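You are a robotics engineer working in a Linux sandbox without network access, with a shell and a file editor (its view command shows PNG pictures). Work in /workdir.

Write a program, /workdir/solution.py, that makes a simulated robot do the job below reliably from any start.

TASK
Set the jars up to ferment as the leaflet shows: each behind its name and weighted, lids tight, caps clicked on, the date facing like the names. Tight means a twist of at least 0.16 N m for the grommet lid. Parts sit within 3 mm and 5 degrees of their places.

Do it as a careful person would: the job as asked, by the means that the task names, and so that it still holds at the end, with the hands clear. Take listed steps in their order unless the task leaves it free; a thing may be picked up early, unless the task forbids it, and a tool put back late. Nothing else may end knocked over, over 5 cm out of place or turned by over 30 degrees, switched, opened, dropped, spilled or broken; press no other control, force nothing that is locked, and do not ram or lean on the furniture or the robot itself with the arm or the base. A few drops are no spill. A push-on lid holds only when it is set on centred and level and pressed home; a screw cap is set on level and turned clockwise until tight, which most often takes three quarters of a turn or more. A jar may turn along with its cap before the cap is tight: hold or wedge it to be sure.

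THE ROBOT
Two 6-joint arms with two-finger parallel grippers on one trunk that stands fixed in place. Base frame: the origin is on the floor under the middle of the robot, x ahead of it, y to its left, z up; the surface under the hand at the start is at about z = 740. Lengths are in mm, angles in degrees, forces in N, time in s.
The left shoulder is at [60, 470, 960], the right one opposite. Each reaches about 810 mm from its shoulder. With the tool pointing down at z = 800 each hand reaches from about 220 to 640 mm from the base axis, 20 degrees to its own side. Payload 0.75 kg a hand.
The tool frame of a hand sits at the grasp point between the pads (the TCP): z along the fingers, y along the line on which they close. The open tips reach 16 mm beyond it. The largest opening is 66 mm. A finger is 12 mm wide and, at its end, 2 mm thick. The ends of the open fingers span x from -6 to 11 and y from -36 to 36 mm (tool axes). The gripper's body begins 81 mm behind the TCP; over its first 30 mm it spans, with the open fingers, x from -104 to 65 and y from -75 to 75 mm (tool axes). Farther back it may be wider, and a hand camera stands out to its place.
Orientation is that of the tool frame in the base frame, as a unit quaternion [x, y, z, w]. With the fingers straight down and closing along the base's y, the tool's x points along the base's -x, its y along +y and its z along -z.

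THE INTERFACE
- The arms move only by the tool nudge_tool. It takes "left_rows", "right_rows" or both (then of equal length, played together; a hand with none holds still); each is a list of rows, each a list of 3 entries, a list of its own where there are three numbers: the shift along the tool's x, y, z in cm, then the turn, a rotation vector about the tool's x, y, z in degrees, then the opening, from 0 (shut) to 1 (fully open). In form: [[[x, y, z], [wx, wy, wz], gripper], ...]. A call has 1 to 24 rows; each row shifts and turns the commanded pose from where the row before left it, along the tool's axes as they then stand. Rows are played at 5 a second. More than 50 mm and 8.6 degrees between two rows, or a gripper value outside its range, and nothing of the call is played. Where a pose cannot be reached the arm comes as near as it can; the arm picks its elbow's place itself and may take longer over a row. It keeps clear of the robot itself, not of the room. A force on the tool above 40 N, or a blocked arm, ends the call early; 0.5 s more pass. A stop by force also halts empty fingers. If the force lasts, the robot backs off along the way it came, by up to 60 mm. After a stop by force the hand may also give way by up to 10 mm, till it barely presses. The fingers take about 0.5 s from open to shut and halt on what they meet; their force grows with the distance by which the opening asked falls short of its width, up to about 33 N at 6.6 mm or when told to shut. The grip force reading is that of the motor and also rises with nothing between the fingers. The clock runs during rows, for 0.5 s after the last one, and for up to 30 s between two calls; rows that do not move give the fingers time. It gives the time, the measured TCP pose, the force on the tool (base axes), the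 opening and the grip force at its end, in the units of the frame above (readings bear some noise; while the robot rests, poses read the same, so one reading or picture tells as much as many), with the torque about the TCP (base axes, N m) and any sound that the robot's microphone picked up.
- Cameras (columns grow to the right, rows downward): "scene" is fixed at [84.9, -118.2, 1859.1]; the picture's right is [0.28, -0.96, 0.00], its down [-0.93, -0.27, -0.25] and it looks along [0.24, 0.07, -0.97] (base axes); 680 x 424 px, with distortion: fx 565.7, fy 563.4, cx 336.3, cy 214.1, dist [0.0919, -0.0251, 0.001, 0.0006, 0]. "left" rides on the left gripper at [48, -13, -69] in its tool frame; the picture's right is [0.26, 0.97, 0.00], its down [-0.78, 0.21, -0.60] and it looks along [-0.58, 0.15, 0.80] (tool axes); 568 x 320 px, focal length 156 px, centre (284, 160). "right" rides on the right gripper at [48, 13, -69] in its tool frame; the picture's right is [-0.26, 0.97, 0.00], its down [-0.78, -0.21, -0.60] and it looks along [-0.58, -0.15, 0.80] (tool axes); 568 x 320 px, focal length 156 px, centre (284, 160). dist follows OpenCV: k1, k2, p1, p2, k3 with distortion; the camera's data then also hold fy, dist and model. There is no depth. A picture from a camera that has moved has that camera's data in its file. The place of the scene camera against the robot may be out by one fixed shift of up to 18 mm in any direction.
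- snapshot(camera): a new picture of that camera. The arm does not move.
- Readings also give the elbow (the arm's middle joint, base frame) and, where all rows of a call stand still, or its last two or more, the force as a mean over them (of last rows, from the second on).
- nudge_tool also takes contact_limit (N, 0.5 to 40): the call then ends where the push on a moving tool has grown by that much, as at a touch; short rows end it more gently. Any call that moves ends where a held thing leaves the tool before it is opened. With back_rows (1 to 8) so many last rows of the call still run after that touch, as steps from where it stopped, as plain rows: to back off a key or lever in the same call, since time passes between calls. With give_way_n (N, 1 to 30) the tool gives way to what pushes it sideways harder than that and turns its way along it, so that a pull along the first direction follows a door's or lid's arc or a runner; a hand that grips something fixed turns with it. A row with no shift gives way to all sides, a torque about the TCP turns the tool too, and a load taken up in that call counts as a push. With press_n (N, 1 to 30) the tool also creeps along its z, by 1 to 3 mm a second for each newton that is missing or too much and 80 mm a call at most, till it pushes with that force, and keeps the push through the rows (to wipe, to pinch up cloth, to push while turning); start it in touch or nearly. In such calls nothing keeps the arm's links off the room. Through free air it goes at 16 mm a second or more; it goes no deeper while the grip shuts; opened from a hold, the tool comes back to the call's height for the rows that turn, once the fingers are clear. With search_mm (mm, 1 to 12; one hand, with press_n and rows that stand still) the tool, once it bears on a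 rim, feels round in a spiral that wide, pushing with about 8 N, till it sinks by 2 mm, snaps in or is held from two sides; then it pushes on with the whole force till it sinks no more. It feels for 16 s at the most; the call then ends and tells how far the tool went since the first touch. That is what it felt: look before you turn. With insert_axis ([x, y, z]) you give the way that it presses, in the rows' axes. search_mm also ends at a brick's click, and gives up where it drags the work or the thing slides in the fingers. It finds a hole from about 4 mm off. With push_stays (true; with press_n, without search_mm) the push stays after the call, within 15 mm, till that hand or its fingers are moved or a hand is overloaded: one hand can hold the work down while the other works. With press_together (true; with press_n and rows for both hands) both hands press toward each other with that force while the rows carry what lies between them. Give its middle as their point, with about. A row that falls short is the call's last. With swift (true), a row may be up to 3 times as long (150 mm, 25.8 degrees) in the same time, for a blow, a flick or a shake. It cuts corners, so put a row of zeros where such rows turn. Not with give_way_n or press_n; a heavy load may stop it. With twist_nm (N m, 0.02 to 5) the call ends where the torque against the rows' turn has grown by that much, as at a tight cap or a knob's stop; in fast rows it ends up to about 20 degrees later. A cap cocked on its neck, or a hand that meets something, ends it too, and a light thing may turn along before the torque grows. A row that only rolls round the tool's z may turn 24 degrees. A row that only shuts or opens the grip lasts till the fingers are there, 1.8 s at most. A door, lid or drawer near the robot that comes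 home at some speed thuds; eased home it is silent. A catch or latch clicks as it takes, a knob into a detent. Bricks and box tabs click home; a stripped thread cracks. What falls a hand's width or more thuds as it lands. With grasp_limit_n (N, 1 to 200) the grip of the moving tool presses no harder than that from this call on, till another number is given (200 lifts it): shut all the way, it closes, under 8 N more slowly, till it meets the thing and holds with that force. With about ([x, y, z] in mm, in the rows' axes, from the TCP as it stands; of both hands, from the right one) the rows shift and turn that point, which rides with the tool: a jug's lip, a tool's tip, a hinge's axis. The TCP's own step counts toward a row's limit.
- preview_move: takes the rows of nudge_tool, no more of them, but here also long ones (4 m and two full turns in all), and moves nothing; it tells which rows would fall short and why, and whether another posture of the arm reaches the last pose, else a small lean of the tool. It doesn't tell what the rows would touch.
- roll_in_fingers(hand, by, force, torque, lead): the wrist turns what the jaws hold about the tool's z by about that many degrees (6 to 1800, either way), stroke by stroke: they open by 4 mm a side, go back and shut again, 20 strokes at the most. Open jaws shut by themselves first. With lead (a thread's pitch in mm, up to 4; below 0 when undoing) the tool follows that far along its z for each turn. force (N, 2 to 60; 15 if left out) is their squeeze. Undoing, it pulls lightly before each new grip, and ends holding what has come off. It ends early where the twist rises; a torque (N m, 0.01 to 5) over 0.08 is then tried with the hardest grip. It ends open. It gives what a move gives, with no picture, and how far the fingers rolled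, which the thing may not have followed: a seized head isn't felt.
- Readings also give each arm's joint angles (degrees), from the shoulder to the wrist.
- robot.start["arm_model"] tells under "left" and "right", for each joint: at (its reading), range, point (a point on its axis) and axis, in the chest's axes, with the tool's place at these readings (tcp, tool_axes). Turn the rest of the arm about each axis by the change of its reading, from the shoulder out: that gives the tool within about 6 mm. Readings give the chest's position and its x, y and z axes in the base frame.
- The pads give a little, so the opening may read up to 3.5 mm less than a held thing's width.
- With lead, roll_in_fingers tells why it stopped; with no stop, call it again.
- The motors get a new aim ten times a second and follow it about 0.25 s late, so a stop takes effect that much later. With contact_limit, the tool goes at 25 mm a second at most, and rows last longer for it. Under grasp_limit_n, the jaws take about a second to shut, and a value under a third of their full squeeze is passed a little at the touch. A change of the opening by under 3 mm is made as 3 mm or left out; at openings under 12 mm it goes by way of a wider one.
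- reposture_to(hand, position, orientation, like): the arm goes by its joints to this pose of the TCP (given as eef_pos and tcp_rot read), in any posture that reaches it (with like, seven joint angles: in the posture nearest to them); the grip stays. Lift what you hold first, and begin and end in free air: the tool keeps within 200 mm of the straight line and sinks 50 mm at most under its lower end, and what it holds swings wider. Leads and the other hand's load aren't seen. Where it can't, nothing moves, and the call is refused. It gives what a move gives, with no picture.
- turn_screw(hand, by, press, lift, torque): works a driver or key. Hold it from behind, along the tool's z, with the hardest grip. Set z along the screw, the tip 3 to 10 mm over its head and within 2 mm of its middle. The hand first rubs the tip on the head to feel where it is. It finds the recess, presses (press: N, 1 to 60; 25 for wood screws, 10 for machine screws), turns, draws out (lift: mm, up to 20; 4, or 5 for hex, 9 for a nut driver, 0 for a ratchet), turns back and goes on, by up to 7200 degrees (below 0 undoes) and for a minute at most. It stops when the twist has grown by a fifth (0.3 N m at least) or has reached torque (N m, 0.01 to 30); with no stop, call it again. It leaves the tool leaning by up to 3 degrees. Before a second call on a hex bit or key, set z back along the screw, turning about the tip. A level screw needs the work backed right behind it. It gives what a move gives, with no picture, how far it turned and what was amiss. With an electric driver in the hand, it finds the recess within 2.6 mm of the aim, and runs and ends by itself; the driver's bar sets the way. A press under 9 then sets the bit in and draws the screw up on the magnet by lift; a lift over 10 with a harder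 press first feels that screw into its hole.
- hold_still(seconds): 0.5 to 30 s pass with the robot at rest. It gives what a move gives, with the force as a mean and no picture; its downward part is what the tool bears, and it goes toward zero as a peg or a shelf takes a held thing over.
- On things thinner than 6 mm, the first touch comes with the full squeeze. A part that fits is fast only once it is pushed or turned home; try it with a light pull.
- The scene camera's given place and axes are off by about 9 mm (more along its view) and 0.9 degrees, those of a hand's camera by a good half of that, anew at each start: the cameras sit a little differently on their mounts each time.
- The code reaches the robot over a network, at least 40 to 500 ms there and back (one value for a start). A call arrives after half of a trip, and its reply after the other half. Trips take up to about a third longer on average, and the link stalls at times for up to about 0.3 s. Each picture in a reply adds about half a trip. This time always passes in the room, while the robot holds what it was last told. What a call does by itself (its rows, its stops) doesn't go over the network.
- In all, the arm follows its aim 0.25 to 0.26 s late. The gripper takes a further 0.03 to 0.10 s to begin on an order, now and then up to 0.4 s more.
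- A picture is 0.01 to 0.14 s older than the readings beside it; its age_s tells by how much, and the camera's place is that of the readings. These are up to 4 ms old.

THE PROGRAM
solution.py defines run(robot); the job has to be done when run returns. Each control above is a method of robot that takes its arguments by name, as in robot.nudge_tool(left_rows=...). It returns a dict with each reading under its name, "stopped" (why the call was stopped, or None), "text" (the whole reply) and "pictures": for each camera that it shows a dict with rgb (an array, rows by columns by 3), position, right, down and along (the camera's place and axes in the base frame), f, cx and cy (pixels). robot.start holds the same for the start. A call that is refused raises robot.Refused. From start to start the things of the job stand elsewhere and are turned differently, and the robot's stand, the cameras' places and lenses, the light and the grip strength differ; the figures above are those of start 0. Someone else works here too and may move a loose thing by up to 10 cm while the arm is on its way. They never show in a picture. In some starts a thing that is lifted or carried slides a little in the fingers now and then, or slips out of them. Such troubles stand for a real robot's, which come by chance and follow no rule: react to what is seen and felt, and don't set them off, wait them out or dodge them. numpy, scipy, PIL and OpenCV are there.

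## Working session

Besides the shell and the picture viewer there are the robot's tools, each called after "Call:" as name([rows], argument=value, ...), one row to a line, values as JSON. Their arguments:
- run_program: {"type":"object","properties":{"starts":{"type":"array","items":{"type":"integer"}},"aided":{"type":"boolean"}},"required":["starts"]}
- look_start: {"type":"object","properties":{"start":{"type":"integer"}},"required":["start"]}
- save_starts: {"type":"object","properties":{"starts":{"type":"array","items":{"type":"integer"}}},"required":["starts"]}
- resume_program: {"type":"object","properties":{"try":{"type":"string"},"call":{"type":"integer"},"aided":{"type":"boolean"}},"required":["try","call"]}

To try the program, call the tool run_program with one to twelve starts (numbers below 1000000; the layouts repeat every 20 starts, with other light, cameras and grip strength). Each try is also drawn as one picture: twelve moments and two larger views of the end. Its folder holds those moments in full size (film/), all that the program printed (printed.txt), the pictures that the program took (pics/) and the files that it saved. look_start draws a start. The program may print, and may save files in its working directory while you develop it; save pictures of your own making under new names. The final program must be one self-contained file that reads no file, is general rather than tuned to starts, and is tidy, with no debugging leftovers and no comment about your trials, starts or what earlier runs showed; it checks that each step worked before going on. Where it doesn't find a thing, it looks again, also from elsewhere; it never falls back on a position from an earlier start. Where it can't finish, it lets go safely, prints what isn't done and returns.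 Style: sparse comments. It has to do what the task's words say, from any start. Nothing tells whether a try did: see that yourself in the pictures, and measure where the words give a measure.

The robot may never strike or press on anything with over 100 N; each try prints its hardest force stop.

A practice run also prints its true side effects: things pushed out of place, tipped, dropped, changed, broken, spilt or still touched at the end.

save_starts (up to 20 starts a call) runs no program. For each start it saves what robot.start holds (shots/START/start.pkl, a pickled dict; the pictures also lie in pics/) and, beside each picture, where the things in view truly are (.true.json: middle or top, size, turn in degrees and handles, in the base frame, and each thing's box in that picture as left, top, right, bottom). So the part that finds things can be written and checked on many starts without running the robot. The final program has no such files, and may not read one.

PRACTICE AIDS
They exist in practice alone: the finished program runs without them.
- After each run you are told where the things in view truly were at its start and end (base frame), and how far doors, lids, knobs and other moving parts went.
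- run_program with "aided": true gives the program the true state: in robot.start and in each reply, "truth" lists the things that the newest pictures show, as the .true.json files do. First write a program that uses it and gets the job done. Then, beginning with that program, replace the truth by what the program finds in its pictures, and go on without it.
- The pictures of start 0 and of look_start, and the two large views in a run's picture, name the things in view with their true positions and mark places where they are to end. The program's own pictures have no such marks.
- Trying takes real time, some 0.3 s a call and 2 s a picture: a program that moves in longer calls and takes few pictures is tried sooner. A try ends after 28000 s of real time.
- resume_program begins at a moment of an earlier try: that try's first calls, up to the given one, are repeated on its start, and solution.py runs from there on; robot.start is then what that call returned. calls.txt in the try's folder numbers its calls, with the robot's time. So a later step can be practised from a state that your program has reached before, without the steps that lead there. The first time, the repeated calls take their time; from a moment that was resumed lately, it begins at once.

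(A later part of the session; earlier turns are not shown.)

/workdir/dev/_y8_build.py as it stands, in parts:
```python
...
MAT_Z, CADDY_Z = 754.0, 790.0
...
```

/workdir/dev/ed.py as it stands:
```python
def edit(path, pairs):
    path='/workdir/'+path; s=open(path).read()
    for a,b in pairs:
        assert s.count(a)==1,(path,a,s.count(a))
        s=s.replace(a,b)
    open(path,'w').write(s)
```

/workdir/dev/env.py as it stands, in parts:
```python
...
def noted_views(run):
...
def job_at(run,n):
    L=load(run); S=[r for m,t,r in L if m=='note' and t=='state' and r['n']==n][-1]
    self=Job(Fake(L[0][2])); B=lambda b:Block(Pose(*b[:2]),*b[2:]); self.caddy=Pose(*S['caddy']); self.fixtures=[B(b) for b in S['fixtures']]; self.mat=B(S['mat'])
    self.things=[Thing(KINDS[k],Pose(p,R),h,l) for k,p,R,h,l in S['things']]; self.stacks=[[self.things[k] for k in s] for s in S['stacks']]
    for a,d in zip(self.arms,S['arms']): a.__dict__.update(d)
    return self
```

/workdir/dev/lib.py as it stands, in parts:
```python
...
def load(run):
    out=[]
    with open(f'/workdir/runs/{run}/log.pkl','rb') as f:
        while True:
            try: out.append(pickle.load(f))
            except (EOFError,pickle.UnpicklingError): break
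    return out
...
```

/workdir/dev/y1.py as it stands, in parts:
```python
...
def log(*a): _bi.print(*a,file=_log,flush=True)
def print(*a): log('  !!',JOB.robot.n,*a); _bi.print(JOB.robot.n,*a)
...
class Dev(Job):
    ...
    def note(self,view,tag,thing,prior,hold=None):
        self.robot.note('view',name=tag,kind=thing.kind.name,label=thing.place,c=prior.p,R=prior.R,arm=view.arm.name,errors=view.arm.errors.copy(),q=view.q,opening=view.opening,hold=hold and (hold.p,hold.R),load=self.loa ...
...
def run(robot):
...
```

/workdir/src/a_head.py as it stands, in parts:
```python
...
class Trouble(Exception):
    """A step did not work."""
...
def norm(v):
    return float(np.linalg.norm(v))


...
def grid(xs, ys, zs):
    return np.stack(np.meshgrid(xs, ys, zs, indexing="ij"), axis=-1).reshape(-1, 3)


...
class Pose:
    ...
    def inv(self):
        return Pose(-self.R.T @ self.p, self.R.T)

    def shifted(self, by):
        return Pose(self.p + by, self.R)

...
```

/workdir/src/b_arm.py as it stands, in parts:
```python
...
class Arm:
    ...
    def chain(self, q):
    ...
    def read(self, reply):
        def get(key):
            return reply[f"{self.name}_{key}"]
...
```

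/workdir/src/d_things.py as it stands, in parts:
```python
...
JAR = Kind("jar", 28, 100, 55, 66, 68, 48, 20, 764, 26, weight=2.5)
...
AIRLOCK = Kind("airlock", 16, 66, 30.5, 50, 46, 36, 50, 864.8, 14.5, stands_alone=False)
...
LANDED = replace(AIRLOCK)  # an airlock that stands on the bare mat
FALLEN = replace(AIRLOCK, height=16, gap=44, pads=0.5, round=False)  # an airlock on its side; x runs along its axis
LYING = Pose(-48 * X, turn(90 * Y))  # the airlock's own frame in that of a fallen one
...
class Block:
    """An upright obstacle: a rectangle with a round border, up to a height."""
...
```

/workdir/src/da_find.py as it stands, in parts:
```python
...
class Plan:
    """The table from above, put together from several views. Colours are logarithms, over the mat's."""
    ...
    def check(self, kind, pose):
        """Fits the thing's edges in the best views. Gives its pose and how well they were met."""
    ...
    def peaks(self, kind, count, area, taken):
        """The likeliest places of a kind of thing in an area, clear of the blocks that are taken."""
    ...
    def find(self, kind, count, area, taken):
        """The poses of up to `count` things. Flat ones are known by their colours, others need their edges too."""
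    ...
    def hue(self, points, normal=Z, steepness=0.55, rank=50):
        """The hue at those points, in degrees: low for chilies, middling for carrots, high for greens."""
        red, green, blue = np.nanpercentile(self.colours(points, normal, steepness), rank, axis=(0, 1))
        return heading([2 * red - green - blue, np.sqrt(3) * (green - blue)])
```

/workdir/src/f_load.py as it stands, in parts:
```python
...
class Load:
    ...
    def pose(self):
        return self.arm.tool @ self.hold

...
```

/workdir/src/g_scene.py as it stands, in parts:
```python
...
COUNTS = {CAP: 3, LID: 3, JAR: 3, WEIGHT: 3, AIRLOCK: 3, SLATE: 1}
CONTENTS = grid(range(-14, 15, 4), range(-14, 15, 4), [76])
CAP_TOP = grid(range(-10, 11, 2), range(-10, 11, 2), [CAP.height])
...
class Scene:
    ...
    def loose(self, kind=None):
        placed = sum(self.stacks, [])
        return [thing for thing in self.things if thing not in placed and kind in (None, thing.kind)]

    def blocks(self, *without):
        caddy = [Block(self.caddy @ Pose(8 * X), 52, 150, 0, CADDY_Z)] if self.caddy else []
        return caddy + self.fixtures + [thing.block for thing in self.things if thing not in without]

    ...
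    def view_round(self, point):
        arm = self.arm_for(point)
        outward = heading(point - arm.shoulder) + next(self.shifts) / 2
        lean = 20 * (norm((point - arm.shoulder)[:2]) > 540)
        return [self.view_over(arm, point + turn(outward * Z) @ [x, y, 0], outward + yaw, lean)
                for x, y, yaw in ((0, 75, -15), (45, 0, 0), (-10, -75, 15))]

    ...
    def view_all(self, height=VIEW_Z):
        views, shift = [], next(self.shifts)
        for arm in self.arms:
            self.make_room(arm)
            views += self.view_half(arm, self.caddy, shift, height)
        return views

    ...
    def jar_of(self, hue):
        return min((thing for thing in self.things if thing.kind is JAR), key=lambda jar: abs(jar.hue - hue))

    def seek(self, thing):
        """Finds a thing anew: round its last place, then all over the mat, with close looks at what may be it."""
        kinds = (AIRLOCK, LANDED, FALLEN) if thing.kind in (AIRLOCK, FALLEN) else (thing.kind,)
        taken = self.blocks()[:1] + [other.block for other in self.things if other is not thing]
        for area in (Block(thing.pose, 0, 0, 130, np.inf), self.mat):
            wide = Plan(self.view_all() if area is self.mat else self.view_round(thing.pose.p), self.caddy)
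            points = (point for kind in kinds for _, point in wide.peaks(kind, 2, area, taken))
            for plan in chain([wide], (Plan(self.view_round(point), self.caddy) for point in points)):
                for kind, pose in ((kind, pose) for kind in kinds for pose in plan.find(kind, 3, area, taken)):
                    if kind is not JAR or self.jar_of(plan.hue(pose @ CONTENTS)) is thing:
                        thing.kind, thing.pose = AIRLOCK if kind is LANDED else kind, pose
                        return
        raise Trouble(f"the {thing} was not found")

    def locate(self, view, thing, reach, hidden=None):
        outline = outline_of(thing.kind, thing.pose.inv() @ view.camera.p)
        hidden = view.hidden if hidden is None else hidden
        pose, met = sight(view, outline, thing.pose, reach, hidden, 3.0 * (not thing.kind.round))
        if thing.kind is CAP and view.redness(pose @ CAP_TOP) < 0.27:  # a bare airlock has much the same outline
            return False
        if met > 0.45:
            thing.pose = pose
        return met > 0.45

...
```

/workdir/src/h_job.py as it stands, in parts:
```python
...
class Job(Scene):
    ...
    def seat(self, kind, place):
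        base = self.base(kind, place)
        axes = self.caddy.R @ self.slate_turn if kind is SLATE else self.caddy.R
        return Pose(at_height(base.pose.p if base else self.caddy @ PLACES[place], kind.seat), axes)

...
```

Call:
run_program(starts=[240,241,244,245,247,249,253,255], aided=true)

```text
start 240: the program ran to its end; ended at 1688 s after 895 calls; force stops 0; side effects: none; picture: runs/056_start240/film.png
truly, at the start (base frame, mm): chili jar middle [435.0, 335.0, 804.0], turned -90.0 degrees; glass weight middle [290.0, 420.0, 765.0], turned -90.0 degrees; airlock middle [455.0, -170.0, 791.0], turned -90.0 degrees; mustard green jar middle [435.0, 245.0, 804.0], turned -90.0 degrees; glass weight middle [290.0, 340.0, 765.0], turned -90.0 degrees; airlock middle [455.0, -240.0, 791.0], turned -90.0 degrees; carrot jar middle [435.0, 425.0, 804.0], turned -90.0 degrees; glass weight middle [290.0, 260.0, 765.0], turned -90.0 degrees; airlock middle [455.0, -310.0, 791.0], turned -90.0 degrees; date slate middle [350.0, -205.0, 789.0], turned -90.0 degrees; grommet lid middle [432.0, 149.0, 767.0], turned -7.0 degrees; dust cap middle [255.0, -170.0, 760.0], turned -90.0 degrees; grommet lid middle [431.0, 39.0, 767.0], turned 125.0 degrees; dust cap middle [255.0, -245.0, 760.0], turned -90.0 degrees; grommet lid middle [454.0, -97.0, 767.0], turned -113.0 degrees; dust cap middle [252.0, -350.0, 760.0], turned 67.0 degrees
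truly, at the end (base frame, mm): mustard green jar middle [296.0, 51.0, 814.0], turned -117.0 degrees; carrot jar middle [295.0, -48.0, 814.0], turned -168.0 degrees; glass weight middle [293.0, -47.0, 851.0], turned -131.0 degrees; airlock middle [447.0, -197.0, 788.0], turned -10.0 degrees; dust cap middle [252.0, -170.0, 760.0], turned -90.0 degrees; grommet lid middle [295.0, -48.0, 866.0], turned 60.0 degrees; dust cap middle [252.0, -245.0, 760.0], turned -90.0 degrees; dust cap middle [248.0, -350.0, 760.0], turned 67.0 degrees; fermenting set leaflet middle [652.0, -288.0, 873.0], turned -90.0 degrees
519 slip.
577 slip.
636 slip.
665 no arm can pick the airlock up.
687 the fingers missed the airlock.
706 the fingers missed the airlock.
717 no arm can pick the airlock up.
799 the airlock was not found.
822 the airlock is not where it was.
894 the fingers missed the airlock.
894 FAILED Trouble('the airlock could not be fitted')

start 241: the program ran to its end; ended at 1559 s after 1054 calls; force stops 0; side effects: none; picture: runs/056_start241/film.png
truly, at the start (base frame, mm): chili jar middle [485.0, 185.0, 804.0], turned -90.0 degrees; glass weight middle [340.0, 270.0, 765.0], turned -90.0 degrees; airlock middle [505.0, -320.0, 791.0], turned -90.0 degrees; mustard green jar middle [485.0, 95.0, 804.0], turned -90.0 degrees; glass weight middle [340.0, 190.0, 765.0], turned -90.0 degrees; airlock middle [505.0, -390.0, 791.0], turned -90.0 degrees; carrot jar middle [485.0, 275.0, 804.0], turned -90.0 degrees; glass weight middle [340.0, 110.0, 765.0], turned -90.0 degrees; airlock middle [505.0, -460.0, 791.0], turned -90.0 degrees; date slate middle [400.0, -355.0, 789.0], turned -90.0 degrees; grommet lid middle [495.0, 0.0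, 767.0], turned -90.0 degrees; dust cap middle [305.0, -320.0, 760.0], turned -90.0 degrees; grommet lid middle [514.0, -83.0, 767.0], turned -2.0 degrees; dust cap middle [305.0, -395.0, 760.0], turned -90.0 degrees; grommet lid middle [497.0, -223.0, 767.0], turned -27.0 degrees; dust cap middle [305.0, -470.0, 760.0], turned -90.0 degrees
truly, at the end (base frame, mm): chili jar middle [350.0, -2.0, 814.0], turned -151.0 degrees; glass weight middle [351.0, -1.0, 851.0], turned -150.0 degrees; mustard green jar middle [350.0, -101.0, 814.0], turned -75.0 degrees; glass weight middle [350.0, -102.0, 851.0], turned -105.0 degrees; airlock middle [505.0, -390.0, 791.0], turned -90.0 degrees; carrot jar middle [350.0, -200.0, 814.0], turned -164.0 degrees; glass weight middle [349.0, -199.0, 851.0], turned -137.0 degrees; airlock middle [505.0, -460.0, 791.0], turned -90.0 degrees; date slate middle [394.0, -150.0, 799.0], turned -90.0 degrees; grommet lid middle [350.0, -2.0, 866.0], turned -173.0 degrees; dust cap middle [305.0, -320.0, 760.0], turned -90.0 degrees; grommet lid middle [350.0, -101.0, 866.0], turned -25.0 degrees; dust cap middle [305.0, -395.0, 760.0], turned -90.0 degrees; grommet lid middle [350.0, -200.0, 866.0], turned -69.0 degrees; dust cap middle [305.0, -470.0, 760.0], turned -90.0 degrees
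591 slip.
657 the airlock was not found.
723 the airlock was not found.
790 the airlock was not found.
857 the airlock was not found.
922 the airlock was not found.
987 the airlock was not found.
1053 the airlock was not found.
1053 FAILED Trouble('the airlock could not be fitted')

start 244: the program ran to its end; ended at 1905 s after 1313 calls; force stops 0; side effects: none; picture: runs/056_start244/film.png
truly, at the start (base frame, mm): chili jar middle [535.0, 235.0, 804.0], turned -90.0 degrees; glass weight middle [390.0, 320.0, 765.0], turned -90.0 degrees; airlock middle [555.0, -270.0, 791.0], turned -90.0 degrees; mustard green jar middle [532.0, 128.0, 804.0], turned 71.0 degrees; glass weight middle [390.0, 240.0, 765.0], turned -90.0 degrees; airlock middle [555.0, -340.0, 791.0], turned -90.0 degrees; carrot jar middle [535.0, 325.0, 804.0], turned -90.0 degrees; glass weight middle [390.0, 160.0, 765.0], turned -90.0 degrees; airlock middle [555.0, -410.0, 791.0], turned -90.0 degrees; date slate middle [450.0, -305.0, 789.0], turned -90.0 degrees; grommet lid middle [545.0, 50.0, 767.0], turned -90.0 degrees; dust cap middle [364.0, -282.0, 760.0], turned -18.0 degrees; grommet lid middle [545.0, -50.0, 767.0], turned -90.0 degrees; dust cap middle [355.0, -345.0, 760.0], turned -90.0 degrees; grommet lid middle [545.0, -150.0, 767.0], turned -90.0 degrees; dust cap middle [355.0, -420.0, 760.0], turned -90.0 degrees
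truly, at the end (base frame, mm): chili jar middle [399.0, 49.0, 814.0], turned -133.0 degrees; airlock middle [399.0, 49.0, 898.0], turned 130.0 degrees; mustard green jar middle [399.0, -50.0, 814.0], turned 10.0 degrees; airlock middle [399.0, -50.0, 898.0], turned 147.0 degrees; carrot jar middle [400.0, -150.0, 814.0], turned -127.0 degrees; glass weight middle [401.0, -149.0, 851.0], turned -26.0 degrees; airlock middle [400.0, -150.0, 898.0], turned 51.0 degrees; date slate middle [444.0, -100.0, 799.0], turned -90.0 degrees; grommet lid middle [399.0, 49.0, 866.0], turned -138.0 degrees; dust cap middle [364.0, -282.0, 760.0], turned -18.0 degrees; grommet lid middle [399.0, -50.0, 866.0], turned 157.0 degrees; dust cap middle [355.0, -345.0, 760.0], turned -90.0 degrees; grommet lid middle [400.0, -150.0, 866.0], turned -104.0 degrees; dust cap middle [355.0, -420.0, 760.0], turned -90.0 degrees
642 slip.
661 the airlock is not where it was.
741 the airlock is not where it was.
759 the airlock is not where it was.
851 the airlock was not found.
924 no arm can pick the airlock up.
994 the airlock is not where it was.
1127 slip.
1225 slip.

start 245: the program ran to its end; ended at 967 s after 686 calls; force stops 0; side effects: none; picture: runs/056_start245/film.png
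truly, at the start (base frame, mm): chili jar middle [453.0, 297.0, 804.0], turned 73.0 degrees; glass weight middle [283.0, 386.0, 765.0], turned 152.0 degrees; airlock middle [455.0, -220.0, 791.0], turned -90.0 degrees; mustard green jar middle [435.0, 195.0, 804.0], turned -90.0 degrees; glass weight middle [287.0, 276.0, 765.0], turned 8.0 degrees; airlock middle [455.0, -290.0, 791.0], turned -90.0 degrees; carrot jar middle [435.0, 375.0, 804.0], turned -90.0 degrees; glass weight middle [290.0, 210.0, 765.0], turned -90.0 degrees; airlock middle [455.0, -360.0, 791.0], turned -90.0 degrees; date slate middle [350.0, -255.0, 789.0], turned -90.0 degrees; grommet lid middle [445.0, 100.0, 767.0], turned -90.0 degrees; dust cap middle [255.0, -220.0, 760.0], turned -90.0 degrees; grommet lid middle [426.0, 17.0, 767.0], turned 10.0 degrees; dust cap middle [255.0, -295.0, 760.0], turned -90.0 degrees; grommet lid middle [445.0, -100.0, 767.0], turned -90.0 degrees; dust cap middle [265.0, -401.0, 760.0], turned -78.0 degrees
truly, at the end (base frame, mm): chili jar middle [299.0, 99.0, 814.0], turned 19.0 degrees; airlock middle [299.0, 99.0, 898.0], turned -59.0 degrees; mustard green jar middle [299.0, -1.0, 814.0], turned -158.0 degrees; airlock middle [299.0, -1.0, 898.0], turned -63.0 degrees; carrot jar middle [300.0, -99.0, 814.0], turned -158.0 degrees; airlock middle [300.0, -99.0, 898.0], turned -67.0 degrees; date slate middle [344.0, -50.0, 799.0], turned -90.0 degrees; grommet lid middle [299.0, 99.0, 866.0], turned -143.0 degrees; dust cap middle [255.0, -220.0, 760.0], turned -90.0 degrees; grommet lid middle [299.0, -1.0, 866.0], turned -63.0 degrees; dust cap middle [255.0, -295.0, 760.0], turned -90.0 degrees; grommet lid middle [300.0, -99.0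, 866.0], turned -118.0 degrees; dust cap middle [265.0, -401.0, 760.0], turned -78.0 degrees
486 slip.
539 slip.
553 the airlock is not where it was.
569 the airlock is not where it was.
583 the airlock is not where it was.
597 the airlock is not where it was.
647 slip.

start 247: the program ran to its end; ended at 2018 s after 1278 calls; force stops 0; side effects: none; picture: runs/056_start247/film.png
truly, at the start (base frame, mm): chili jar middle [435.0, 235.0, 804.0], turned -90.0 degrees; glass weight middle [290.0, 320.0, 765.0], turned -90.0 degrees; airlock middle [455.0, -270.0, 791.0], turned -90.0 degrees; mustard green jar middle [425.0, 126.0, 804.0], turned 99.0 degrees; glass weight middle [290.0, 240.0, 765.0], turned -90.0 degrees; airlock middle [455.0, -340.0, 791.0], turned -90.0 degrees; carrot jar middle [435.0, 325.0, 804.0], turned -90.0 degrees; glass weight middle [290.0, 160.0, 765.0], turned -90.0 degrees; airlock middle [455.0, -410.0, 791.0], turned -90.0 degrees; date slate middle [350.0, -305.0, 789.0], turned -90.0 degrees; grommet lid middle [445.0, 33.0, 767.0], turned -44.0 degrees; dust cap middle [255.0, -270.0, 760.0], turned -90.0 degrees; grommet lid middle [453.0, -98.0, 767.0], turned 157.0 degrees; dust cap middle [255.0, -345.0, 760.0], turned -90.0 degrees; grommet lid middle [433.0, -197.0, 767.0], turned 140.0 degrees; dust cap middle [255.0, -420.0, 760.0], turned -90.0 degrees
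truly, at the end (base frame, mm): chili jar middle [299.0, 50.0, 814.0], turned -156.0 degrees; glass weight middle [298.0, 51.0, 851.0], turned -141.0 degrees; airlock middle [299.0, 50.0, 898.0], turned -28.0 degrees; mustard green jar middle [300.0, -49.0, 814.0], turned 69.0 degrees; glass weight middle [301.0, -49.0, 851.0], turned -119.0 degrees; airlock middle [295.0, -57.0, 900.0], turned -73.0 degrees; carrot jar middle [300.0, -150.0, 814.0], turned -138.0 degrees; glass weight middle [301.0, -150.0, 851.0], turned -126.0 degrees; airlock middle [391.0, -318.0, 773.0], turned -106.0 degrees; date slate middle [344.0, -99.0, 799.0], turned -90.0 degrees; grommet lid middle [299.0, 50.0, 866.0], turned -85.0 degrees; dust cap middle [255.0, -270.0, 760.0], turned -90.0 degrees; grommet lid middle [300.0, -49.0, 866.0], turned 129.0 degrees; dust cap middle [255.0, -345.0, 760.0], turned -90.0 degrees; grommet lid middle [300.0, -150.0, 866.0], turned 83.0 degrees; dust cap middle [255.0, -420.0, 760.0], turned -90.0 degrees
182 the jar is not where it was.
545 slip.
626 slip.
640 the airlock is not where it was.
747 slip.
829 the airlock was not found.
929 the airlock was not found.
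1002 the airlock was not found.
1013 no arm can pick the airlock up.
1104 no arm can pick the airlock up.
1186 the airlock was not found.
1277 no arm can pick the airlock up.
1277 FAILED Trouble('the airlock could not be fitted')

start 249: the program ran to its end; ended at 1239 s after 851 calls; force stops 0; side effects: none; picture: runs/056_start249/film.png
truly, at the start (base frame, mm): chili jar middle [535.0, 135.0, 804.0], turned -90.0 degrees; glass weight middle [390.0, 220.0, 765.0], turned -90.0 degrees; airlock middle [555.0, -370.0, 791.0], turned -90.0 degrees; mustard green jar middle [535.0, 45.0, 804.0], turned -90.0 degrees; glass weight middle [390.0, 140.0, 765.0], turned -90.0 degrees; airlock middle [555.0, -440.0, 791.0], turned -90.0 degrees; carrot jar middle [530.0, 245.0, 804.0], turned -97.0 degrees; glass weight middle [390.0, 60.0, 765.0], turned -90.0 degrees; airlock middle [555.0, -510.0, 791.0], turned -90.0 degrees; date slate middle [450.0, -405.0, 789.0], turned -90.0 degrees; grommet lid middle [538.0, -61.0, 767.0], turned -121.0 degrees; dust cap middle [355.0, -370.0, 760.0], turned -90.0 degrees; grommet lid middle [545.0, -150.0, 767.0], turned -90.0 degrees; dust cap middle [355.0, -445.0, 760.0], turned -90.0 degrees; grommet lid middle [545.0, -250.0, 767.0], turned -90.0 degrees; dust cap middle [355.0, -551.0, 760.0], turned -13.0 degrees
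truly, at the end (base frame, mm): chili jar middle [400.0, -52.0, 814.0], turned -109.0 degrees; glass weight middle [400.0, -54.0, 851.0], turned -104.0 degrees; airlock middle [401.0, -52.0, 898.0], turned -133.0 degrees; mustard green jar middle [400.0, -151.0, 814.0], turned -110.0 degrees; glass weight middle [401.0, -149.0, 851.0], turned -137.0 degrees; airlock middle [400.0, -151.0, 898.0], turned -49.0 degrees; carrot jar middle [400.0, -252.0, 814.0], turned 178.0 degrees; glass weight middle [400.0, -252.0, 851.0], turned -133.0 degrees; airlock middle [400.0, -252.0, 898.0], turned -164.0 degrees; grommet lid middle [400.0, -52.0, 866.0], turned -148.0 degrees; dust cap middle [355.0, -370.0, 760.0], turned -90.0 degrees; grommet lid middle [400.0, -151.0, 866.0], turned -106.0 degrees; dust cap middle [355.0, -445.0, 760.0], turned -90.0 degrees; grommet lid middle [400.0, -252.0, 866.0], turned -131.0 degrees; dust cap middle [355.0, -551.0, 760.0], turned -13.0 degrees; jar caddy middle [407.0, -151.0, 772.0], turned -90.0 degrees
638 slip.
719 slip.
770 slip.

start 253: the program ran to its end; ended at 1066 s after 704 calls; force stops 0; side effects: none; picture: runs/056_start253/film.png
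truly, at the start (base frame, mm): chili jar middle [535.0, 335.0, 804.0], turned -90.0 degrees; glass weight middle [390.0, 406.0, 765.0], turned 55.0 degrees; airlock middle [555.0, -170.0, 791.0], turned -90.0 degrees; mustard green jar middle [535.0, 245.0, 804.0], turned -90.0 degrees; glass weight middle [390.0, 340.0, 765.0], turned -90.0 degrees; airlock middle [555.0, -240.0, 791.0], turned -90.0 degrees; carrot jar middle [535.0, 425.0, 804.0], turned -90.0 degrees; glass weight middle [405.0, 241.0, 765.0], turned 20.0 degrees; airlock middle [555.0, -310.0, 791.0], turned -90.0 degrees; date slate middle [450.0, -205.0, 789.0], turned -90.0 degrees; grommet lid middle [525.0, 131.0, 767.0], turned 32.0 degrees; dust cap middle [355.0, -170.0, 760.0], turned -90.0 degrees; grommet lid middle [536.0, 38.0, 767.0], turned 103.0 degrees; dust cap middle [355.0, -245.0, 760.0], turned -90.0 degrees; grommet lid middle [545.0, -50.0, 767.0], turned -90.0 degrees; dust cap middle [355.0, -320.0, 760.0], turned -90.0 degrees
truly, at the end (base frame, mm): chili jar middle [399.0, 149.0, 814.0], turned -132.0 degrees; glass weight middle [399.0, 151.0, 851.0], turned 7.0 degrees; airlock middle [399.0, 149.0, 898.0], turned -11.0 degrees; mustard green jar middle [399.0, 50.0, 814.0], turned -128.0 degrees; glass weight middle [398.0, 52.0, 851.0], turned -147.0 degrees; airlock middle [399.0, 50.0, 898.0], turned -137.0 degrees; carrot jar middle [400.0, -51.0, 814.0], turned -130.0 degrees; glass weight middle [399.0, -49.0, 851.0], turned -7.0 degrees; airlock middle [400.0, -51.0, 898.0], turned -46.0 degrees; date slate middle [444.0, 1.0, 799.0], turned -90.0 degrees; grommet lid middle [399.0, 149.0, 866.0], turned -8.0 degrees; dust cap middle [355.0,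 -170.0, 760.0], turned -90.0 degrees; grommet lid middle [399.0, 50.0, 866.0], turned 73.0 degrees; dust cap middle [355.0, -245.0, 760.0], turned -90.0 degrees; grommet lid middle [400.0, -51.0, 866.0], turned -126.0 degrees; dust cap middle [355.0, -320.0, 760.0], turned -90.0 degrees
530 slip.
583 slip.
664 slip.

start 255: the program ran to its end; ended at 1198 s after 843 calls; force stops 0; side effects: none; picture: runs/056_start255/film.png
truly, at the start (base frame, mm): chili jar middle [535.0, 185.0, 804.0], turned -90.0 degrees; glass weight middle [407.0, 286.0, 765.0], turned -111.0 degrees; airlock middle [555.0, -320.0, 791.0], turned -90.0 degrees; mustard green jar middle [520.0, 105.0, 804.0], turned 105.0 degrees; glass weight middle [390.0, 190.0, 765.0], turned -90.0 degrees; airlock middle [555.0, -390.0, 791.0], turned -90.0 degrees; carrot jar middle [535.0, 275.0, 804.0], turned -90.0 degrees; glass weight middle [383.0, 91.0, 765.0], turned 147.0 degrees; airlock middle [555.0, -460.0, 791.0], turned -90.0 degrees; date slate middle [450.0, -355.0, 789.0], turned -90.0 degrees; grommet lid middle [545.0, 0.0, 767.0], turned -90.0 degrees; dust cap middle [371.0, -307.0, 760.0], turned 146.0 degrees; grommet lid middle [534.0, -79.0, 767.0], turned 8.0 degrees; dust cap middle [355.0, -395.0, 760.0], turned -90.0 degrees; grommet lid middle [550.0, -223.0, 767.0], turned 22.0 degrees; dust cap middle [363.0, -496.0, 760.0], turned -61.0 degrees
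truly, at the end (base frame, mm): chili jar middle [399.0, 1.0, 814.0], turned -157.0 degrees; glass weight middle [399.0, 3.0, 851.0], turned 180.0 degrees; airlock middle [399.0, 1.0, 898.0], turned -47.0 degrees; mustard green jar middle [400.0, -100.0, 814.0], turned 110.0 degrees; glass weight middle [398.0, -101.0, 851.0], turned -157.0 degrees; airlock middle [400.0, -100.0, 898.0], turned 124.0 degrees; carrot jar middle [399.0, -199.0, 814.0], turned -173.0 degrees; glass weight middle [402.0, -199.0, 851.0], turned 129.0 degrees; airlock middle [399.0, -200.0, 898.0], turned -175.0 degrees; date slate middle [444.0, -151.0, 799.0], turned -90.0 degrees; grommet lid middle [399.0, 1.0, 866.0], turned -144.0 degrees; dust cap middle [371.0, -307.0, 760.0], turned 146.0 degrees; grommet lid middle [400.0, -100.0, 866.0], turned 53.0 degrees; dust cap middle [355.0, -395.0, 760.0], turned -90.0 degrees; grommet lid middle [399.0, -199.0, 866.0], turned -46.0 degrees; dust cap middle [363.0, -496.0, 760.0], turned -61.0 degrees
633 slip.
685 slip.
764 slip.
```

```bash
cd /workdir
cp -r src backup/src_056
for s in 240 241 247; do echo "#### $s"; awk '/DROP/{n++} n>=('$([ $s = 241 ] && echo 1 || echo 3)')' runs/056_start$s/log.txt | grep -v "^  File\|^    \|Traceback" | sed 's/trim.*//' | cut -c1-130 | head -$([ $s = 241 ] && echo 6 || echo 34); done
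```

```text
#### 240
  DROP at [ 431.8 -241.4  836.3] tipped True
  !! 636 slip.
  SEEK 638 airlock [ 432.2 -241.3  758. ]
  -> [ 449.4 -186.1  770. ] FALLEN yaw 80 e-t [ -1.1  -6.2 -18. ] None 90
  !! 665 no arm can pick the airlock up.
  SEEK 667 airlock [ 449.4 -186.1  770. ]
  -> [ 445.  -183.7  770. ] FALLEN yaw 81 e-t [  0.5  -1.6 -18. ] None 90
  676 grasp airlock right lean 0 roll 0 yaw 81 at [ 445.  -183.7  770. ] to [ 363.6 -304.5  770. ] 
   679 locate airlock 0.59 moved [-1.8  1.4] FALLEN yaw 81 e-t [  1.5   0.2 -18. ] None 90
   681 locate airlock 0.60 moved [0.9 0.2] FALLEN yaw 81 e-t [  1.9  -0.6 -18. ] None 90
  !! 687 the fingers missed the airlock.
  SEEK 689 airlock [ 444.1 -182.1  770. ]
  -> [ 448. -184.  770.] FALLEN yaw 81 e-t [  0.6  -4.6 -18. ] None 90
  698 grasp airlock right lean 0 roll 0 yaw 81 at [ 448. -184.  770.] to [ 363.6 -304.5  770. ] 
   701 locate airlock 0.55 moved [-3.1  2.2] FALLEN yaw 80 e-t [  2.3  -1.1 -18. ] None 90
   703 locate airlock 0.50 moved [-2.1 -0.1] FALLEN yaw 82 e-t [  1.8   0.5 -18. ] None 90
  !! 706 the fingers missed the airlock.
  SEEK 708 airlock [ 442.9 -182.   770. ]
  -> [ 442.9 -187.9  770. ] FALLEN yaw 79 e-t [ -2.7  -1.7 -18. ] None 90
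  !! 717 no arm can pick the airlock up.
  SEEK 719 airlock [ 442.9 -187.9  770. ]
  -> [ 442.9 -187.9  770. ] FALLEN yaw 79 e-t [ -2.7  -1.7 -18. ] None 90
  !! 799 the airlock was not found.
  SEEK 801 airlock [ 442.9 -187.9  770. ]
  -> [ 447.6 -186.5  770. ] FALLEN yaw 80 e-t [ -0.5  -6.1 -18. ] None 90
  819 grasp airlock right lean 0 roll 0 yaw 80 at [ 447.6 -186.5  770. ] to [ 363.6 -304.5  770. ] 
   822 locate airlock 0.44 moved [0. 0.] FALLEN yaw 80 e-t [ -0.5  -6.1 -18. ] None 90
  !! 822 the airlock is not where it was.
  SEEK 824 airlock [ 447.6 -186.5  770. ]
  -> [ 447.7 -186.8  770. ] FALLEN yaw 80 e-t [ -0.7  -6.2 -18. ] None 90
  886 grasp airlock right lean 0 roll 0 yaw 80 at [ 447.7 -186.8  770. ] to [ 363.6 -304.5  770. ] 
   889 locate airlock 0.48 moved [-1.6  4.3] FALLEN yaw 79 e-t [  3.2  -3.6 -18. ] None 90
   891 locate airlock 0.52 moved [ 0.4 -0.9] FALLEN yaw 79 e-t [  2.5  -4.1 -18. ] None 90
  !! 894 the fingers missed the airlock.
#### 241
  DROP at [442.1 -93.9 889.7] tipped True
  !! 591 slip.
  SEEK 593 airlock [443.1 -94.4 758. ]
  -> [443.1 -94.4 758. ] e-t [-60.  299.2   0. ] tilt 0
  !! 657 the airlock was not found.
  SEEK 659 airlock [443.1 -94.4 758. ]
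#### 247
  DROP at [ 422.9 -297.6  839.3] tipped False
  !! 747 slip.
  SEEK 749 airlock [ 424.1 -296.8  758. ]
  -> [ 424.1 -296.8  758. ] e-t [38.2 22.4 18. ] tilt 66
  !! 829 the airlock was not found.
  SEEK 831 airlock [ 424.1 -296.8  758. ]
  -> [ 424.1 -296.8  758. ] e-t [38.2 22.4 18. ] tilt 66
  !! 929 the airlock was not found.
  SEEK 931 airlock [ 424.1 -296.8  758. ]
  -> [ 424.1 -296.8  758. ] e-t [38.2 22.4 18. ] tilt 66
  !! 1002 the airlock was not found.
  SEEK 1004 airlock [ 424.1 -296.8  758. ]
  -> [ 375.8 -324.7  770. ] FALLEN yaw -151 e-t [-3.5 -0.  -3. ] None 66
  !! 1013 no arm can pick the airlock up.
  SEEK 1015 airlock [ 375.8 -324.7  770. ]
  -> [ 378.7 -330.8  770. ] FALLEN yaw -133 e-t [-1.6  2.6 -3. ] None 66
  !! 1104 no arm can pick the airlock up.
  SEEK 1106 airlock [ 378.7 -330.8  770. ]
  -> [ 378.7 -330.8  770. ] FALLEN yaw -133 e-t [-1.6  2.6 -3. ] None 66
  !! 1186 the airlock was not found.
  SEEK 1188 airlock [ 378.7 -330.8  770. ]
  -> [ 377.2 -332.   770. ] FALLEN yaw -133 e-t [ 0.3  2.3 -3. ] None 66
  !! 1277 no arm can pick the airlock up.
<run_path>.Trouble: the airlock could not be fitted

  !! 1277 FAILED Trouble('the airlock could not be fitted')
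real 2196 calls 1278
```

```bash
cd /workdir && cat > dev/o9.py <<'E'
exec(open('/workdir/dev/env.py').read())
L=load(sys.argv[1]); n=0; last={}; a=int(sys.argv[2])
for name,kw,r in L[1:]:
    if name in('note','refused'): continue
    n+=1
    if name=='snapshot' and n>a:
        T=[(*np.int32(np.round(t['centre'])).tolist(),t.get('tilt')) for t in r.get('truth') or [] if t['name']=='airlock']
        new=[t for t in T if t not in last]
        for t in new: last[t]=1
        if new: print(n,new)
E
for s in "240 630" "241 580" "247 740"; do set -- $s; echo "## $1"; python dev/o9.py 056_start$1 $2 | head -14; done
```

```text
## 240
641 [(299, 150, 898, 0), (298, 52, 898, 0), (449, -196, 788, 90)]
692 [(297, 52, 898, 0)]
711 [(298, 150, 898, 0), (296, 52, 898, 0), (447, -197, 788, 90)]
## 241
581 [(505, -320, 791, 0), (505, -390, 791, 0), (505, -460, 791, 0)]
596 [(983, -7, 756, 90)]
## 247
752 [(299, 50, 898, 0), (295, -57, 900, 16), (391, -318, 773, 66)]
```

```bash
cd /workdir && awk '/== .* airlock 1/{f=1} f' runs/056_start247/log.txt | sed 's/trim.*//' | cut -c1-140 | awk '/DROP/{n++} n<2' | tail -32; python dev/o9.py 056_start247 690 | head; echo; grep -h "seated\|locate airlock" runs/056_start24[459]/log.txt runs/056_start25[35]/log.txt | grep -A1 seated | grep -v "^--" | grep "locate airlock" | cut -c1-100
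```

```text
   640 locate airlock 0.61 moved [6.6 2.7] e-t [  8.1   3.8 -14. ] tilt 0
  !! 640 the airlock is not where it was.
  SEEK 642 airlock [ 452.4 -259.9  758. ]
  -> [ 447.5 -263.3  758. ] e-t [  3.2   0.3 -14. ] tilt 0
  651 grasp airlock right lean 0 roll 0 yaw 43 at [ 447.5 -263.3  758. ] to [296.3 -50.4 864.8] 
   654 locate airlock 0.47 moved [3.  5.3] e-t [  6.1   5.6 -14. ] tilt 0
   656 locate airlock 0.48 moved [-0.  0.] e-t [  6.1   5.6 -14. ] tilt 0
   hold [-1.7  0.  56.9] open 30.0
   664 held True shift [14.1  0.5  7. ] turn [  1.3 -12.4   0.2] e-t [ 7.6 12.4 -9. ] tilt 1 est 12.2
   664 locate lid 0.88 moved [0.5 0.9] e-t [-0.   1.1 -0.4] tilt 0
    peck True [-0.2 -1.  -3.6] F 0.6 push -1.5 aim [0.2 0. ] [0.6 0. ]
   675 held True shift [-1.4 -0.1  1.3] turn [-0.1  0.7 -0. ] e-t [  5.9   8.7 -10.5] tilt 13 est 1.4
   680 held True shift [-1.   0.2  1.4] turn [0.2 0.2 0. ] e-t [  5.4  10.  -10.6] tilt 12 est 0.2
   680 locate lid 0.94 moved [ 0.  -0.1] e-t [-0.   1.  -0.4] tilt 0
    peck True [-1.9  0.5 -5.2] F -0.4 push -1.5 aim [0.2 0. ] [0.6 0. ]
   694 held True shift [-0.5 -0.7 -0.1] turn [-0.7  0.6 -0. ] e-t [  6.    8.9 -10.4] tilt 13 est 1.2
   699 held True shift [-3.4 -0.9 -0.9] turn [-0.9  1.5 -0. ] e-t [ 5.   6.6 -7.8] tilt 12 est 1.7
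   699 locate lid 0.80 moved [ 0.1 -1. ] e-t [ 0.1 -0.  -0.4] tilt 0
    peck True [-3.3  0.  -8.6] F -1.2 push -3.0 aim [0.2 0. ] [0.6 0. ]
   713 held True shift [-8.3 -1.3  3.8] turn [-1.6  5.8  0. ] e-t [ 2.8  2.7 -4.8] tilt 11 est 6.6
   718 held True shift [-0.1 -0.8 -0.1] turn [-0.7  0.3 -0. ] e-t [ 5.4  7.4 -8. ] tilt 10 est 0.6
   718 locate lid 0.85 moved [-0.2  0.1] e-t [-0.1 -0.9 -0.4] tilt 0
    peck True [-3.3 -0.7 -8.5] F -0.3 push -3.0 aim [0.2 0. ] [0.6 0. ]
   730 held True shift [ 0.2 -0.5 -0.4] turn [-0.5  0.1 -0. ] e-t [ 5.5  6.8 -8.1] tilt 11 est 1.1
   730 seated [-1.2 -1.9 -5.6] F [-1.7 -2.7  7.5] e-t [ 4.9  6.4 -7.8] tilt 11
   let go at [-1.2 -1.9 -5.6] F [-1.7 -2.7  7.5]
   734 locate airlock 0.56 moved [0.4 1.8] e-t [ 4.5  7.1 -2.2] tilt 16
== 734 airlock 2
  734 grasp airlock right lean 5 roll 0 yaw 9 at [ 450.8 -410.4  758. ] to [ 297.  -151.   864.8] 
   738 locate airlock 0.96 moved [-0.1  0.2] e-t [1.4 1.4 0. ] tilt 0
   740 locate airlock 0.96 moved [-0.1  0. ] e-t [1.3 1.5 0. ] tilt 0
   hold [ 3.4  0.  57.6] open 30.4
694 [(299, 50, 898, 0), (293, -59, 900, 13), (455, -410, 791, 0)]
699 [(259, -39, 939, 12)]
713 [(295, -58, 901, 11)]
718 [(261, -37, 941, 10)]
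730 [(294, -58, 900, 11)]
734 [(295, -57, 900, 16)]
752 [(391, -318, 773, 66)]

   632 locate airlock 0.88 moved [ 0.6 -0.1] e-t [-0.1  0.8  0. ] tilt 0
   1113 locate airlock 0.50 moved [1.7 0.5] e-t [ 1.3  2.2 -0.2] tilt 0
   1212 locate airlock 0.61 moved [-0.8 -4.1] e-t [ 0.9 -0.9 -0.2] tilt 0
   1312 locate airlock 0.62 moved [0.7 0.4] e-t [ 1.9  2.3 -0.2] tilt 0
   476 locate airlock 0.95 moved [ 1.2 -0.9] e-t [-0.5 -0.4  0. ] tilt 0
   525 locate airlock 0.86 moved [-0.5  1. ] e-t [ 0.   1.1 -0.2] tilt 0
   634 locate airlock 0.78 moved [0.4 0.3] e-t [ 1.2  0.1 -0.2] tilt 0
   685 locate airlock 0.81 moved [0.4 0.3] e-t [ 0.9 -0.6 -0.2] tilt 0
   628 locate airlock 0.89 moved [1.2 0. ] e-t [-0.5  0.6  0. ] tilt 0
   707 locate airlock 0.56 moved [1.1 0.5] e-t [-0.   2.  -0.2] tilt 0
   757 locate airlock 0.82 moved [-0.3 -0.8] e-t [-0.3  0.7 -0.2] tilt 0
   850 locate airlock 0.63 moved [-1.9 -1.2] e-t [-2.3  0.9 -0.2] tilt 0
   521 locate airlock 0.74 moved [-0.2 -0.3] e-t [-1.1 -0.3  0. ] tilt 0
   570 locate airlock 0.78 moved [-0.2  0.2] e-t [-0.2  0.  -0.2] tilt 0
   651 locate airlock 0.68 moved [2.4 0.5] e-t [ 3.   0.5 -0.2] tilt 0
   703 locate airlock 0.57 moved [1.1 0.4] e-t [ 2.1  1.6 -0.2] tilt 0
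   624 locate airlock 0.96 moved [ 1.  -0.5] e-t [-0.   0.5  0. ] tilt 0
   672 locate airlock 0.86 moved [-1.1 -1.5] e-t [ 0.1 -0.4 -0.2] tilt 0
   751 locate airlock 0.67 moved [-1.8 -0.6] e-t [ 0.1  0.8 -0.2] tilt 0
   842 locate airlock 0.66 moved [0.4 1.2] e-t [ 2.6  2.1 -0.2] tilt 0
```

```bash
cd /workdir && python - <<'E'
exec(open('/workdir/dev/ed.py').read())
s=open('src/g_scene.py').read()
a=s.index("    def seek(self, thing):"); b=s.index("    def locate(self, view, thing")
new='''    def spot(self, thing, views, area, taken):
        """Looks for a thing in these views, in each of the ways that it may stand or lie."""
        found = []
        for kind, up in LANDINGS.get(thing.kind.name, [(thing.kind, 0)]):
            plan = Plan(views, self.caddy.shifted(up * Z))
            found += [(plan.check(kind, pose)[1], kind, pose) for pose in plan.find(kind, 3, area, taken)
                      if kind is not JAR or self.jar_of(plan.hue(pose @ CONTENTS)) is thing][:1]
        if found:
            _, kind, thing.pose = max(found, key=lambda item: item[0])
            thing.kind = AIRLOCK if kind is LANDED else kind
        return bool(found)

    def seek(self, thing):
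        """Finds a thing anew: round its last place, then all over the mat, with close looks at what may be it."""
        kinds = dict(LANDINGS.get(thing.kind.name, [(thing.kind, 0)]))
        taken = self.blocks()[:1] + [other.block for other in self.things if other is not thing]
        for area in (Block(thing.pose, 0, 0, 130, np.inf), self.mat):
            wide = self.view_all() if area is self.mat else self.view_round(thing.pose.p)
            points = (point for kind in kinds for _, point in Plan(wide, self.caddy).peaks(kind, 2, area, taken))
            if any(self.spot(thing, views, area, taken) for views in chain([wide], map(self.view_round, points))):
                return
        raise Trouble(f"the {thing} was not found")

'''
s=s[:a]+new+s[b:]
s=s.replace("CONTENTS = grid(","LANDINGS = {\"airlock\": [(AIRLOCK, 0), (LANDED, 2), (LANDED, 18), (FALLEN, 0), (FALLEN, 18)]}  # mat or stand's top\nCONTENTS = grid(",1)
open('src/g_scene.py','w').write(s)
E
cat > dev/o10.py <<'E'
exec(open('/workdir/dev/env.py').read())
import re,time
for run in sys.argv[1:]:
    start,V=noted_views(run); txt=open(f'/workdir/runs/{run}/log.txt').read()
    V=[v for v in V if v.note['name']=='over']; steps=[(int(a),int(b)) for a,b in re.findall(r'== (\d+) airlock (\d)',txt)]; done=set()
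    for n,pos in re.findall(r'SEEK (\d+) airlock \[(.*?)\]',txt):
        n=int(n); pos=np.array(pos.split(),float); n0,place=[s for s in steps if s[0]<n][-1]
        job=job_at(run,n0); seat=job.seat(AIRLOCK,place); thing=min(job.loose(AIRLOCK),key=lambda t:norm(t.pose.p-seat.p))
        G=job.caddy@Pose(np.array([*[r for m,t,r in load(run) if m=='note' and t=='state'][0]['true_caddy'],CADDY_Z])).inv() if not done else G
        sel=[v for v in V if v.n>n][:3]; T=[t for t in sel[-1].truth if t['name']=='airlock']
        if not T: continue
        t=min(T,key=lambda t:norm((G@np.array(t['centre'])-pos)[:2])); key=tuple(np.round(np.array(t['centre'])/4))
        if key in done: continue
        done.add(key); taken=job.blocks()[:1]+[o.block for o in job.things if o is not thing]; t0=time.time()
        ok=job.spot(thing,sel,Block(Pose(pos),0,0,130,np.inf),taken)
        m=thing.pose@(LYING@(33*Z) if thing.kind is FALLEN else 33*Z)
        print(run[-3:],n,'z',round(t['centre'][2]),'tilt',t['tilt'],ok,*(('F' if thing.kind is FALLEN else 'U',(m-G@np.array(t['centre'])).round(0)) if ok else ()),round(time.time()-t0,1))
E
(python dev/o10.py 056_start240 056_start244 056_start245 056_start247 > /tmp/a.txt 2>&1 & python dev/o10.py 056_start249 056_start253 056_start255 > /tmp/b.txt 2>&1; wait); cat /tmp/a.txt /tmp/b.txt
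```

```text
240 521 z 787 tilt 1 True U [0. 1. 2.] 2.3
240 579 z 787 tilt 1 True U [-0.  1.  2.] 2.5
240 638 z 788 tilt 90 True F [ 2. -1.  0.] 2.3
244 644 z 770 tilt 90 True F [4. 1. 0.] 2.5
244 1129 z 774 tilt 97 False 2.6
244 1227 z 770 tilt 90 False 2.2
245 488 z 787 tilt 0 True U [ 0. -0.  2.] 1.6
245 541 z 787 tilt 0 True U [-1.  1.  2.] 1.9
245 649 z 787 tilt 0 True U [-0.  0.  2.] 1.3
247 547 z 770 tilt 91 True F [0. 1. 0.] 1.8
247 628 z 805 tilt 0 True U [0. 1. 0.] 1.8
247 749 z 773 tilt 66 False 1.6
249 640 z 770 tilt 90 True F [ 1. -0.  0.] 2.2
249 721 z 787 tilt 0 True U [0. 2. 2.] 2.3
249 772 z 770 tilt 90 False 2.1
253 532 z 787 tilt 1 True U [0. 1. 2.] 1.9
253 585 z 770 tilt 90 True F [-0. -1.  0.] 2.2
253 666 z 770 tilt 90 True F [3. 0. 0.] 2.1
255 635 z 787 tilt 0 True U [-0. -0.  2.] 2.4
255 687 z 770 tilt 90 True F [ 3. -1.  0.] 2.0
255 766 z 770 tilt 90 False 1.7
```

```bash
cd /workdir && awk '/DROP/{n++} n==2' runs/056_start245/log.txt | sed 's/trim.*//' | cut -c1-120 | head -24; echo; awk '/DROP/{n++} n==1' runs/056_start244/log.txt | sed 's/trim.*//' | cut -c1-135 | grep -v "SEEK\|peck\|let go" | head -34
```

```text
  DROP at [ 439.2 -174.   839.5] tipped True
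  !! 539 slip.
  SEEK 541 airlock [ 437.8 -172.2  758. ]
  -> [ 437.4 -171.4  758. ] e-t [-1.   0.5  4. ] tilt 0
  550 grasp airlock right lean 0 roll 0 yaw 38 at [ 437.4 -171.4  758. ] to [298.2  -0.4 864.8] 
   553 locate airlock 0.41 moved [0. 0.] e-t [-1.   0.5  4. ] tilt 0
  !! 553 the airlock is not where it was.
  SEEK 555 airlock [ 437.4 -171.4  758. ]
  -> [ 437.1 -171.7  758. ] e-t [-1.2  0.2  4. ] tilt 0
  564 grasp airlock right lean 0 roll 0 yaw 38 at [ 437.1 -171.7  758. ] to [298.2  -0.4 864.8] 
   567 locate airlock 0.91 moved [ 1.1 -1.2] e-t [-0.2 -1.   4. ] tilt 0
   569 locate airlock 0.45 moved [0. 0.] e-t [-0.2 -1.   4. ] tilt 0
  !! 569 the airlock is not where it was.
  SEEK 571 airlock [ 438.2 -172.9  758. ]
  -> [ 436.9 -171.9  758. ] e-t [-1.5  0.   4. ] tilt 0
  580 grasp airlock right lean 0 roll 0 yaw 38 at [ 436.9 -171.9  758. ] to [298.2  -0.4 864.8] 
   583 locate airlock 0.45 moved [0. 0.] e-t [-1.5  0.   4. ] tilt 0
  !! 583 the airlock is not where it was.
  SEEK 585 airlock [ 436.9 -171.9  758. ]
  -> [ 437.9 -173.3  758. ] e-t [-0.5 -1.5  4. ] tilt 0
  594 grasp airlock right lean 0 roll 0 yaw 38 at [ 437.9 -173.3  758. ] to [298.2  -0.4 864.8] 
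   597 locate airlock 0.39 moved [0. 0.] e-t [-0.5 -1.5  4. ] tilt 0
  !! 597 the airlock is not where it was.
  SEEK 599 airlock [ 437.9 -173.3  758. ]

  DROP at [ 544.7 -151.7  838.5] tipped True
  !! 642 slip.
  -> [ 491.9 -175.5  770. ] FALLEN yaw -158 e-t [-3.4  0.7  0. ] None 90
  653 grasp airlock right lean 10 roll 0 yaw -158 at [ 491.9 -175.5  770. ] to [ 432.  -440.1  770. ] 
   657 locate airlock 0.55 moved [-4.5 -1.3] FALLEN yaw -157 e-t [1.3 0.2 0. ] None 90
   661 locate airlock 0.79 moved [3.1 1.2] FALLEN yaw -158 e-t [-2.   0.4  0. ] None 90
  !! 661 the airlock is not where it was.
  -> [ 490.4 -176.3  770. ] FALLEN yaw -158 e-t [-1.7  0.9  0. ] None 90
  735 grasp airlock right lean 10 roll 0 yaw -158 at [ 490.4 -176.3  770. ] to [ 432.  -440.1  770. ] 
   739 locate airlock 0.55 moved [-3.1 -0.5] FALLEN yaw -158 e-t [1.4 0.1 0. ] None 90
   741 locate airlock 0.81 moved [3.  0.8] FALLEN yaw -158 e-t [-1.6  0.6  0. ] None 90
  !! 741 the airlock is not where it was.
  -> [ 493.  -174.8  770. ] FALLEN yaw -158 e-t [-4.6  0.5  0. ] None 90
  753 grasp airlock right lean 10 roll 0 yaw -158 at [ 493.  -174.8  770. ] to [ 432.  -440.1  770. ] 
   757 locate airlock 0.76 moved [-2.3 -0.8] FALLEN yaw -158 e-t [-2.2  0.4  0. ] None 90
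   759 locate airlock 0.60 moved [-3.8 -1.5] FALLEN yaw -158 e-t [1.9 0.4 0. ] None 90
  !! 759 the airlock is not where it was.
  -> [ 486.9 -177.1  770. ] FALLEN yaw -158 e-t [1.9 0.4 0. ] None 90
  !! 851 the airlock was not found.
  -> [ 491.  -175.8  770. ] FALLEN yaw -159 e-t [-2.5  0.9  0. ] None 90
  !! 924 no arm can pick the airlock up.
  -> [ 490.4 -176.6  770. ] FALLEN yaw -158 e-t [-1.6  1.3  0. ] None 90
  988 grasp airlock right lean 10 roll 0 yaw -158 at [ 490.4 -176.6  770. ] to [ 432.  -440.1  770. ] 
   992 locate airlock 0.81 moved [0.1 0.9] FALLEN yaw -158 e-t [-2.   0.4  0. ] None 90
   994 locate airlock 0.48 moved [-3.2 -1.1] FALLEN yaw -157 e-t [1.4 0.1 0. ] None 90
  !! 994 the airlock is not where it was.
  -> [ 490.5 -176.1  770. ] FALLEN yaw -159 e-t [-1.9  1.   0. ] None 90
  1059 grasp airlock right lean 10 roll 0 yaw -159 at [ 490.5 -176.1  770. ] to [ 432.  -440.1  770. ] 
   1063 locate airlock 0.69 moved [-2.6 -0.5] FALLEN yaw -158 e-t [0.7 0.4 0. ] None 90
   1065 locate airlock 0.84 moved [1.9 0.4] FALLEN yaw -158 e-t [-1.2  0.6  0. ] None 90
   hold [-1.2  0.  11.9] open 30.3
   1076 held True shift [-0.2  0.1  0.4] turn [-0.   3.  -0.1] FALLEN yaw -60 e-t [-1.8  1.1  1.7] None 90 est 3.4
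   1085 locate airlock 0.55 moved [-1.  -4.9] FALLEN yaw -59 e-t [1.8 0.2 0. ] None 90
  1085 grasp airlock right lean -40 roll 0 yaw -59 at [ 432.9 -444.3  770. ] to [397.4  46.3 864.8] 
```

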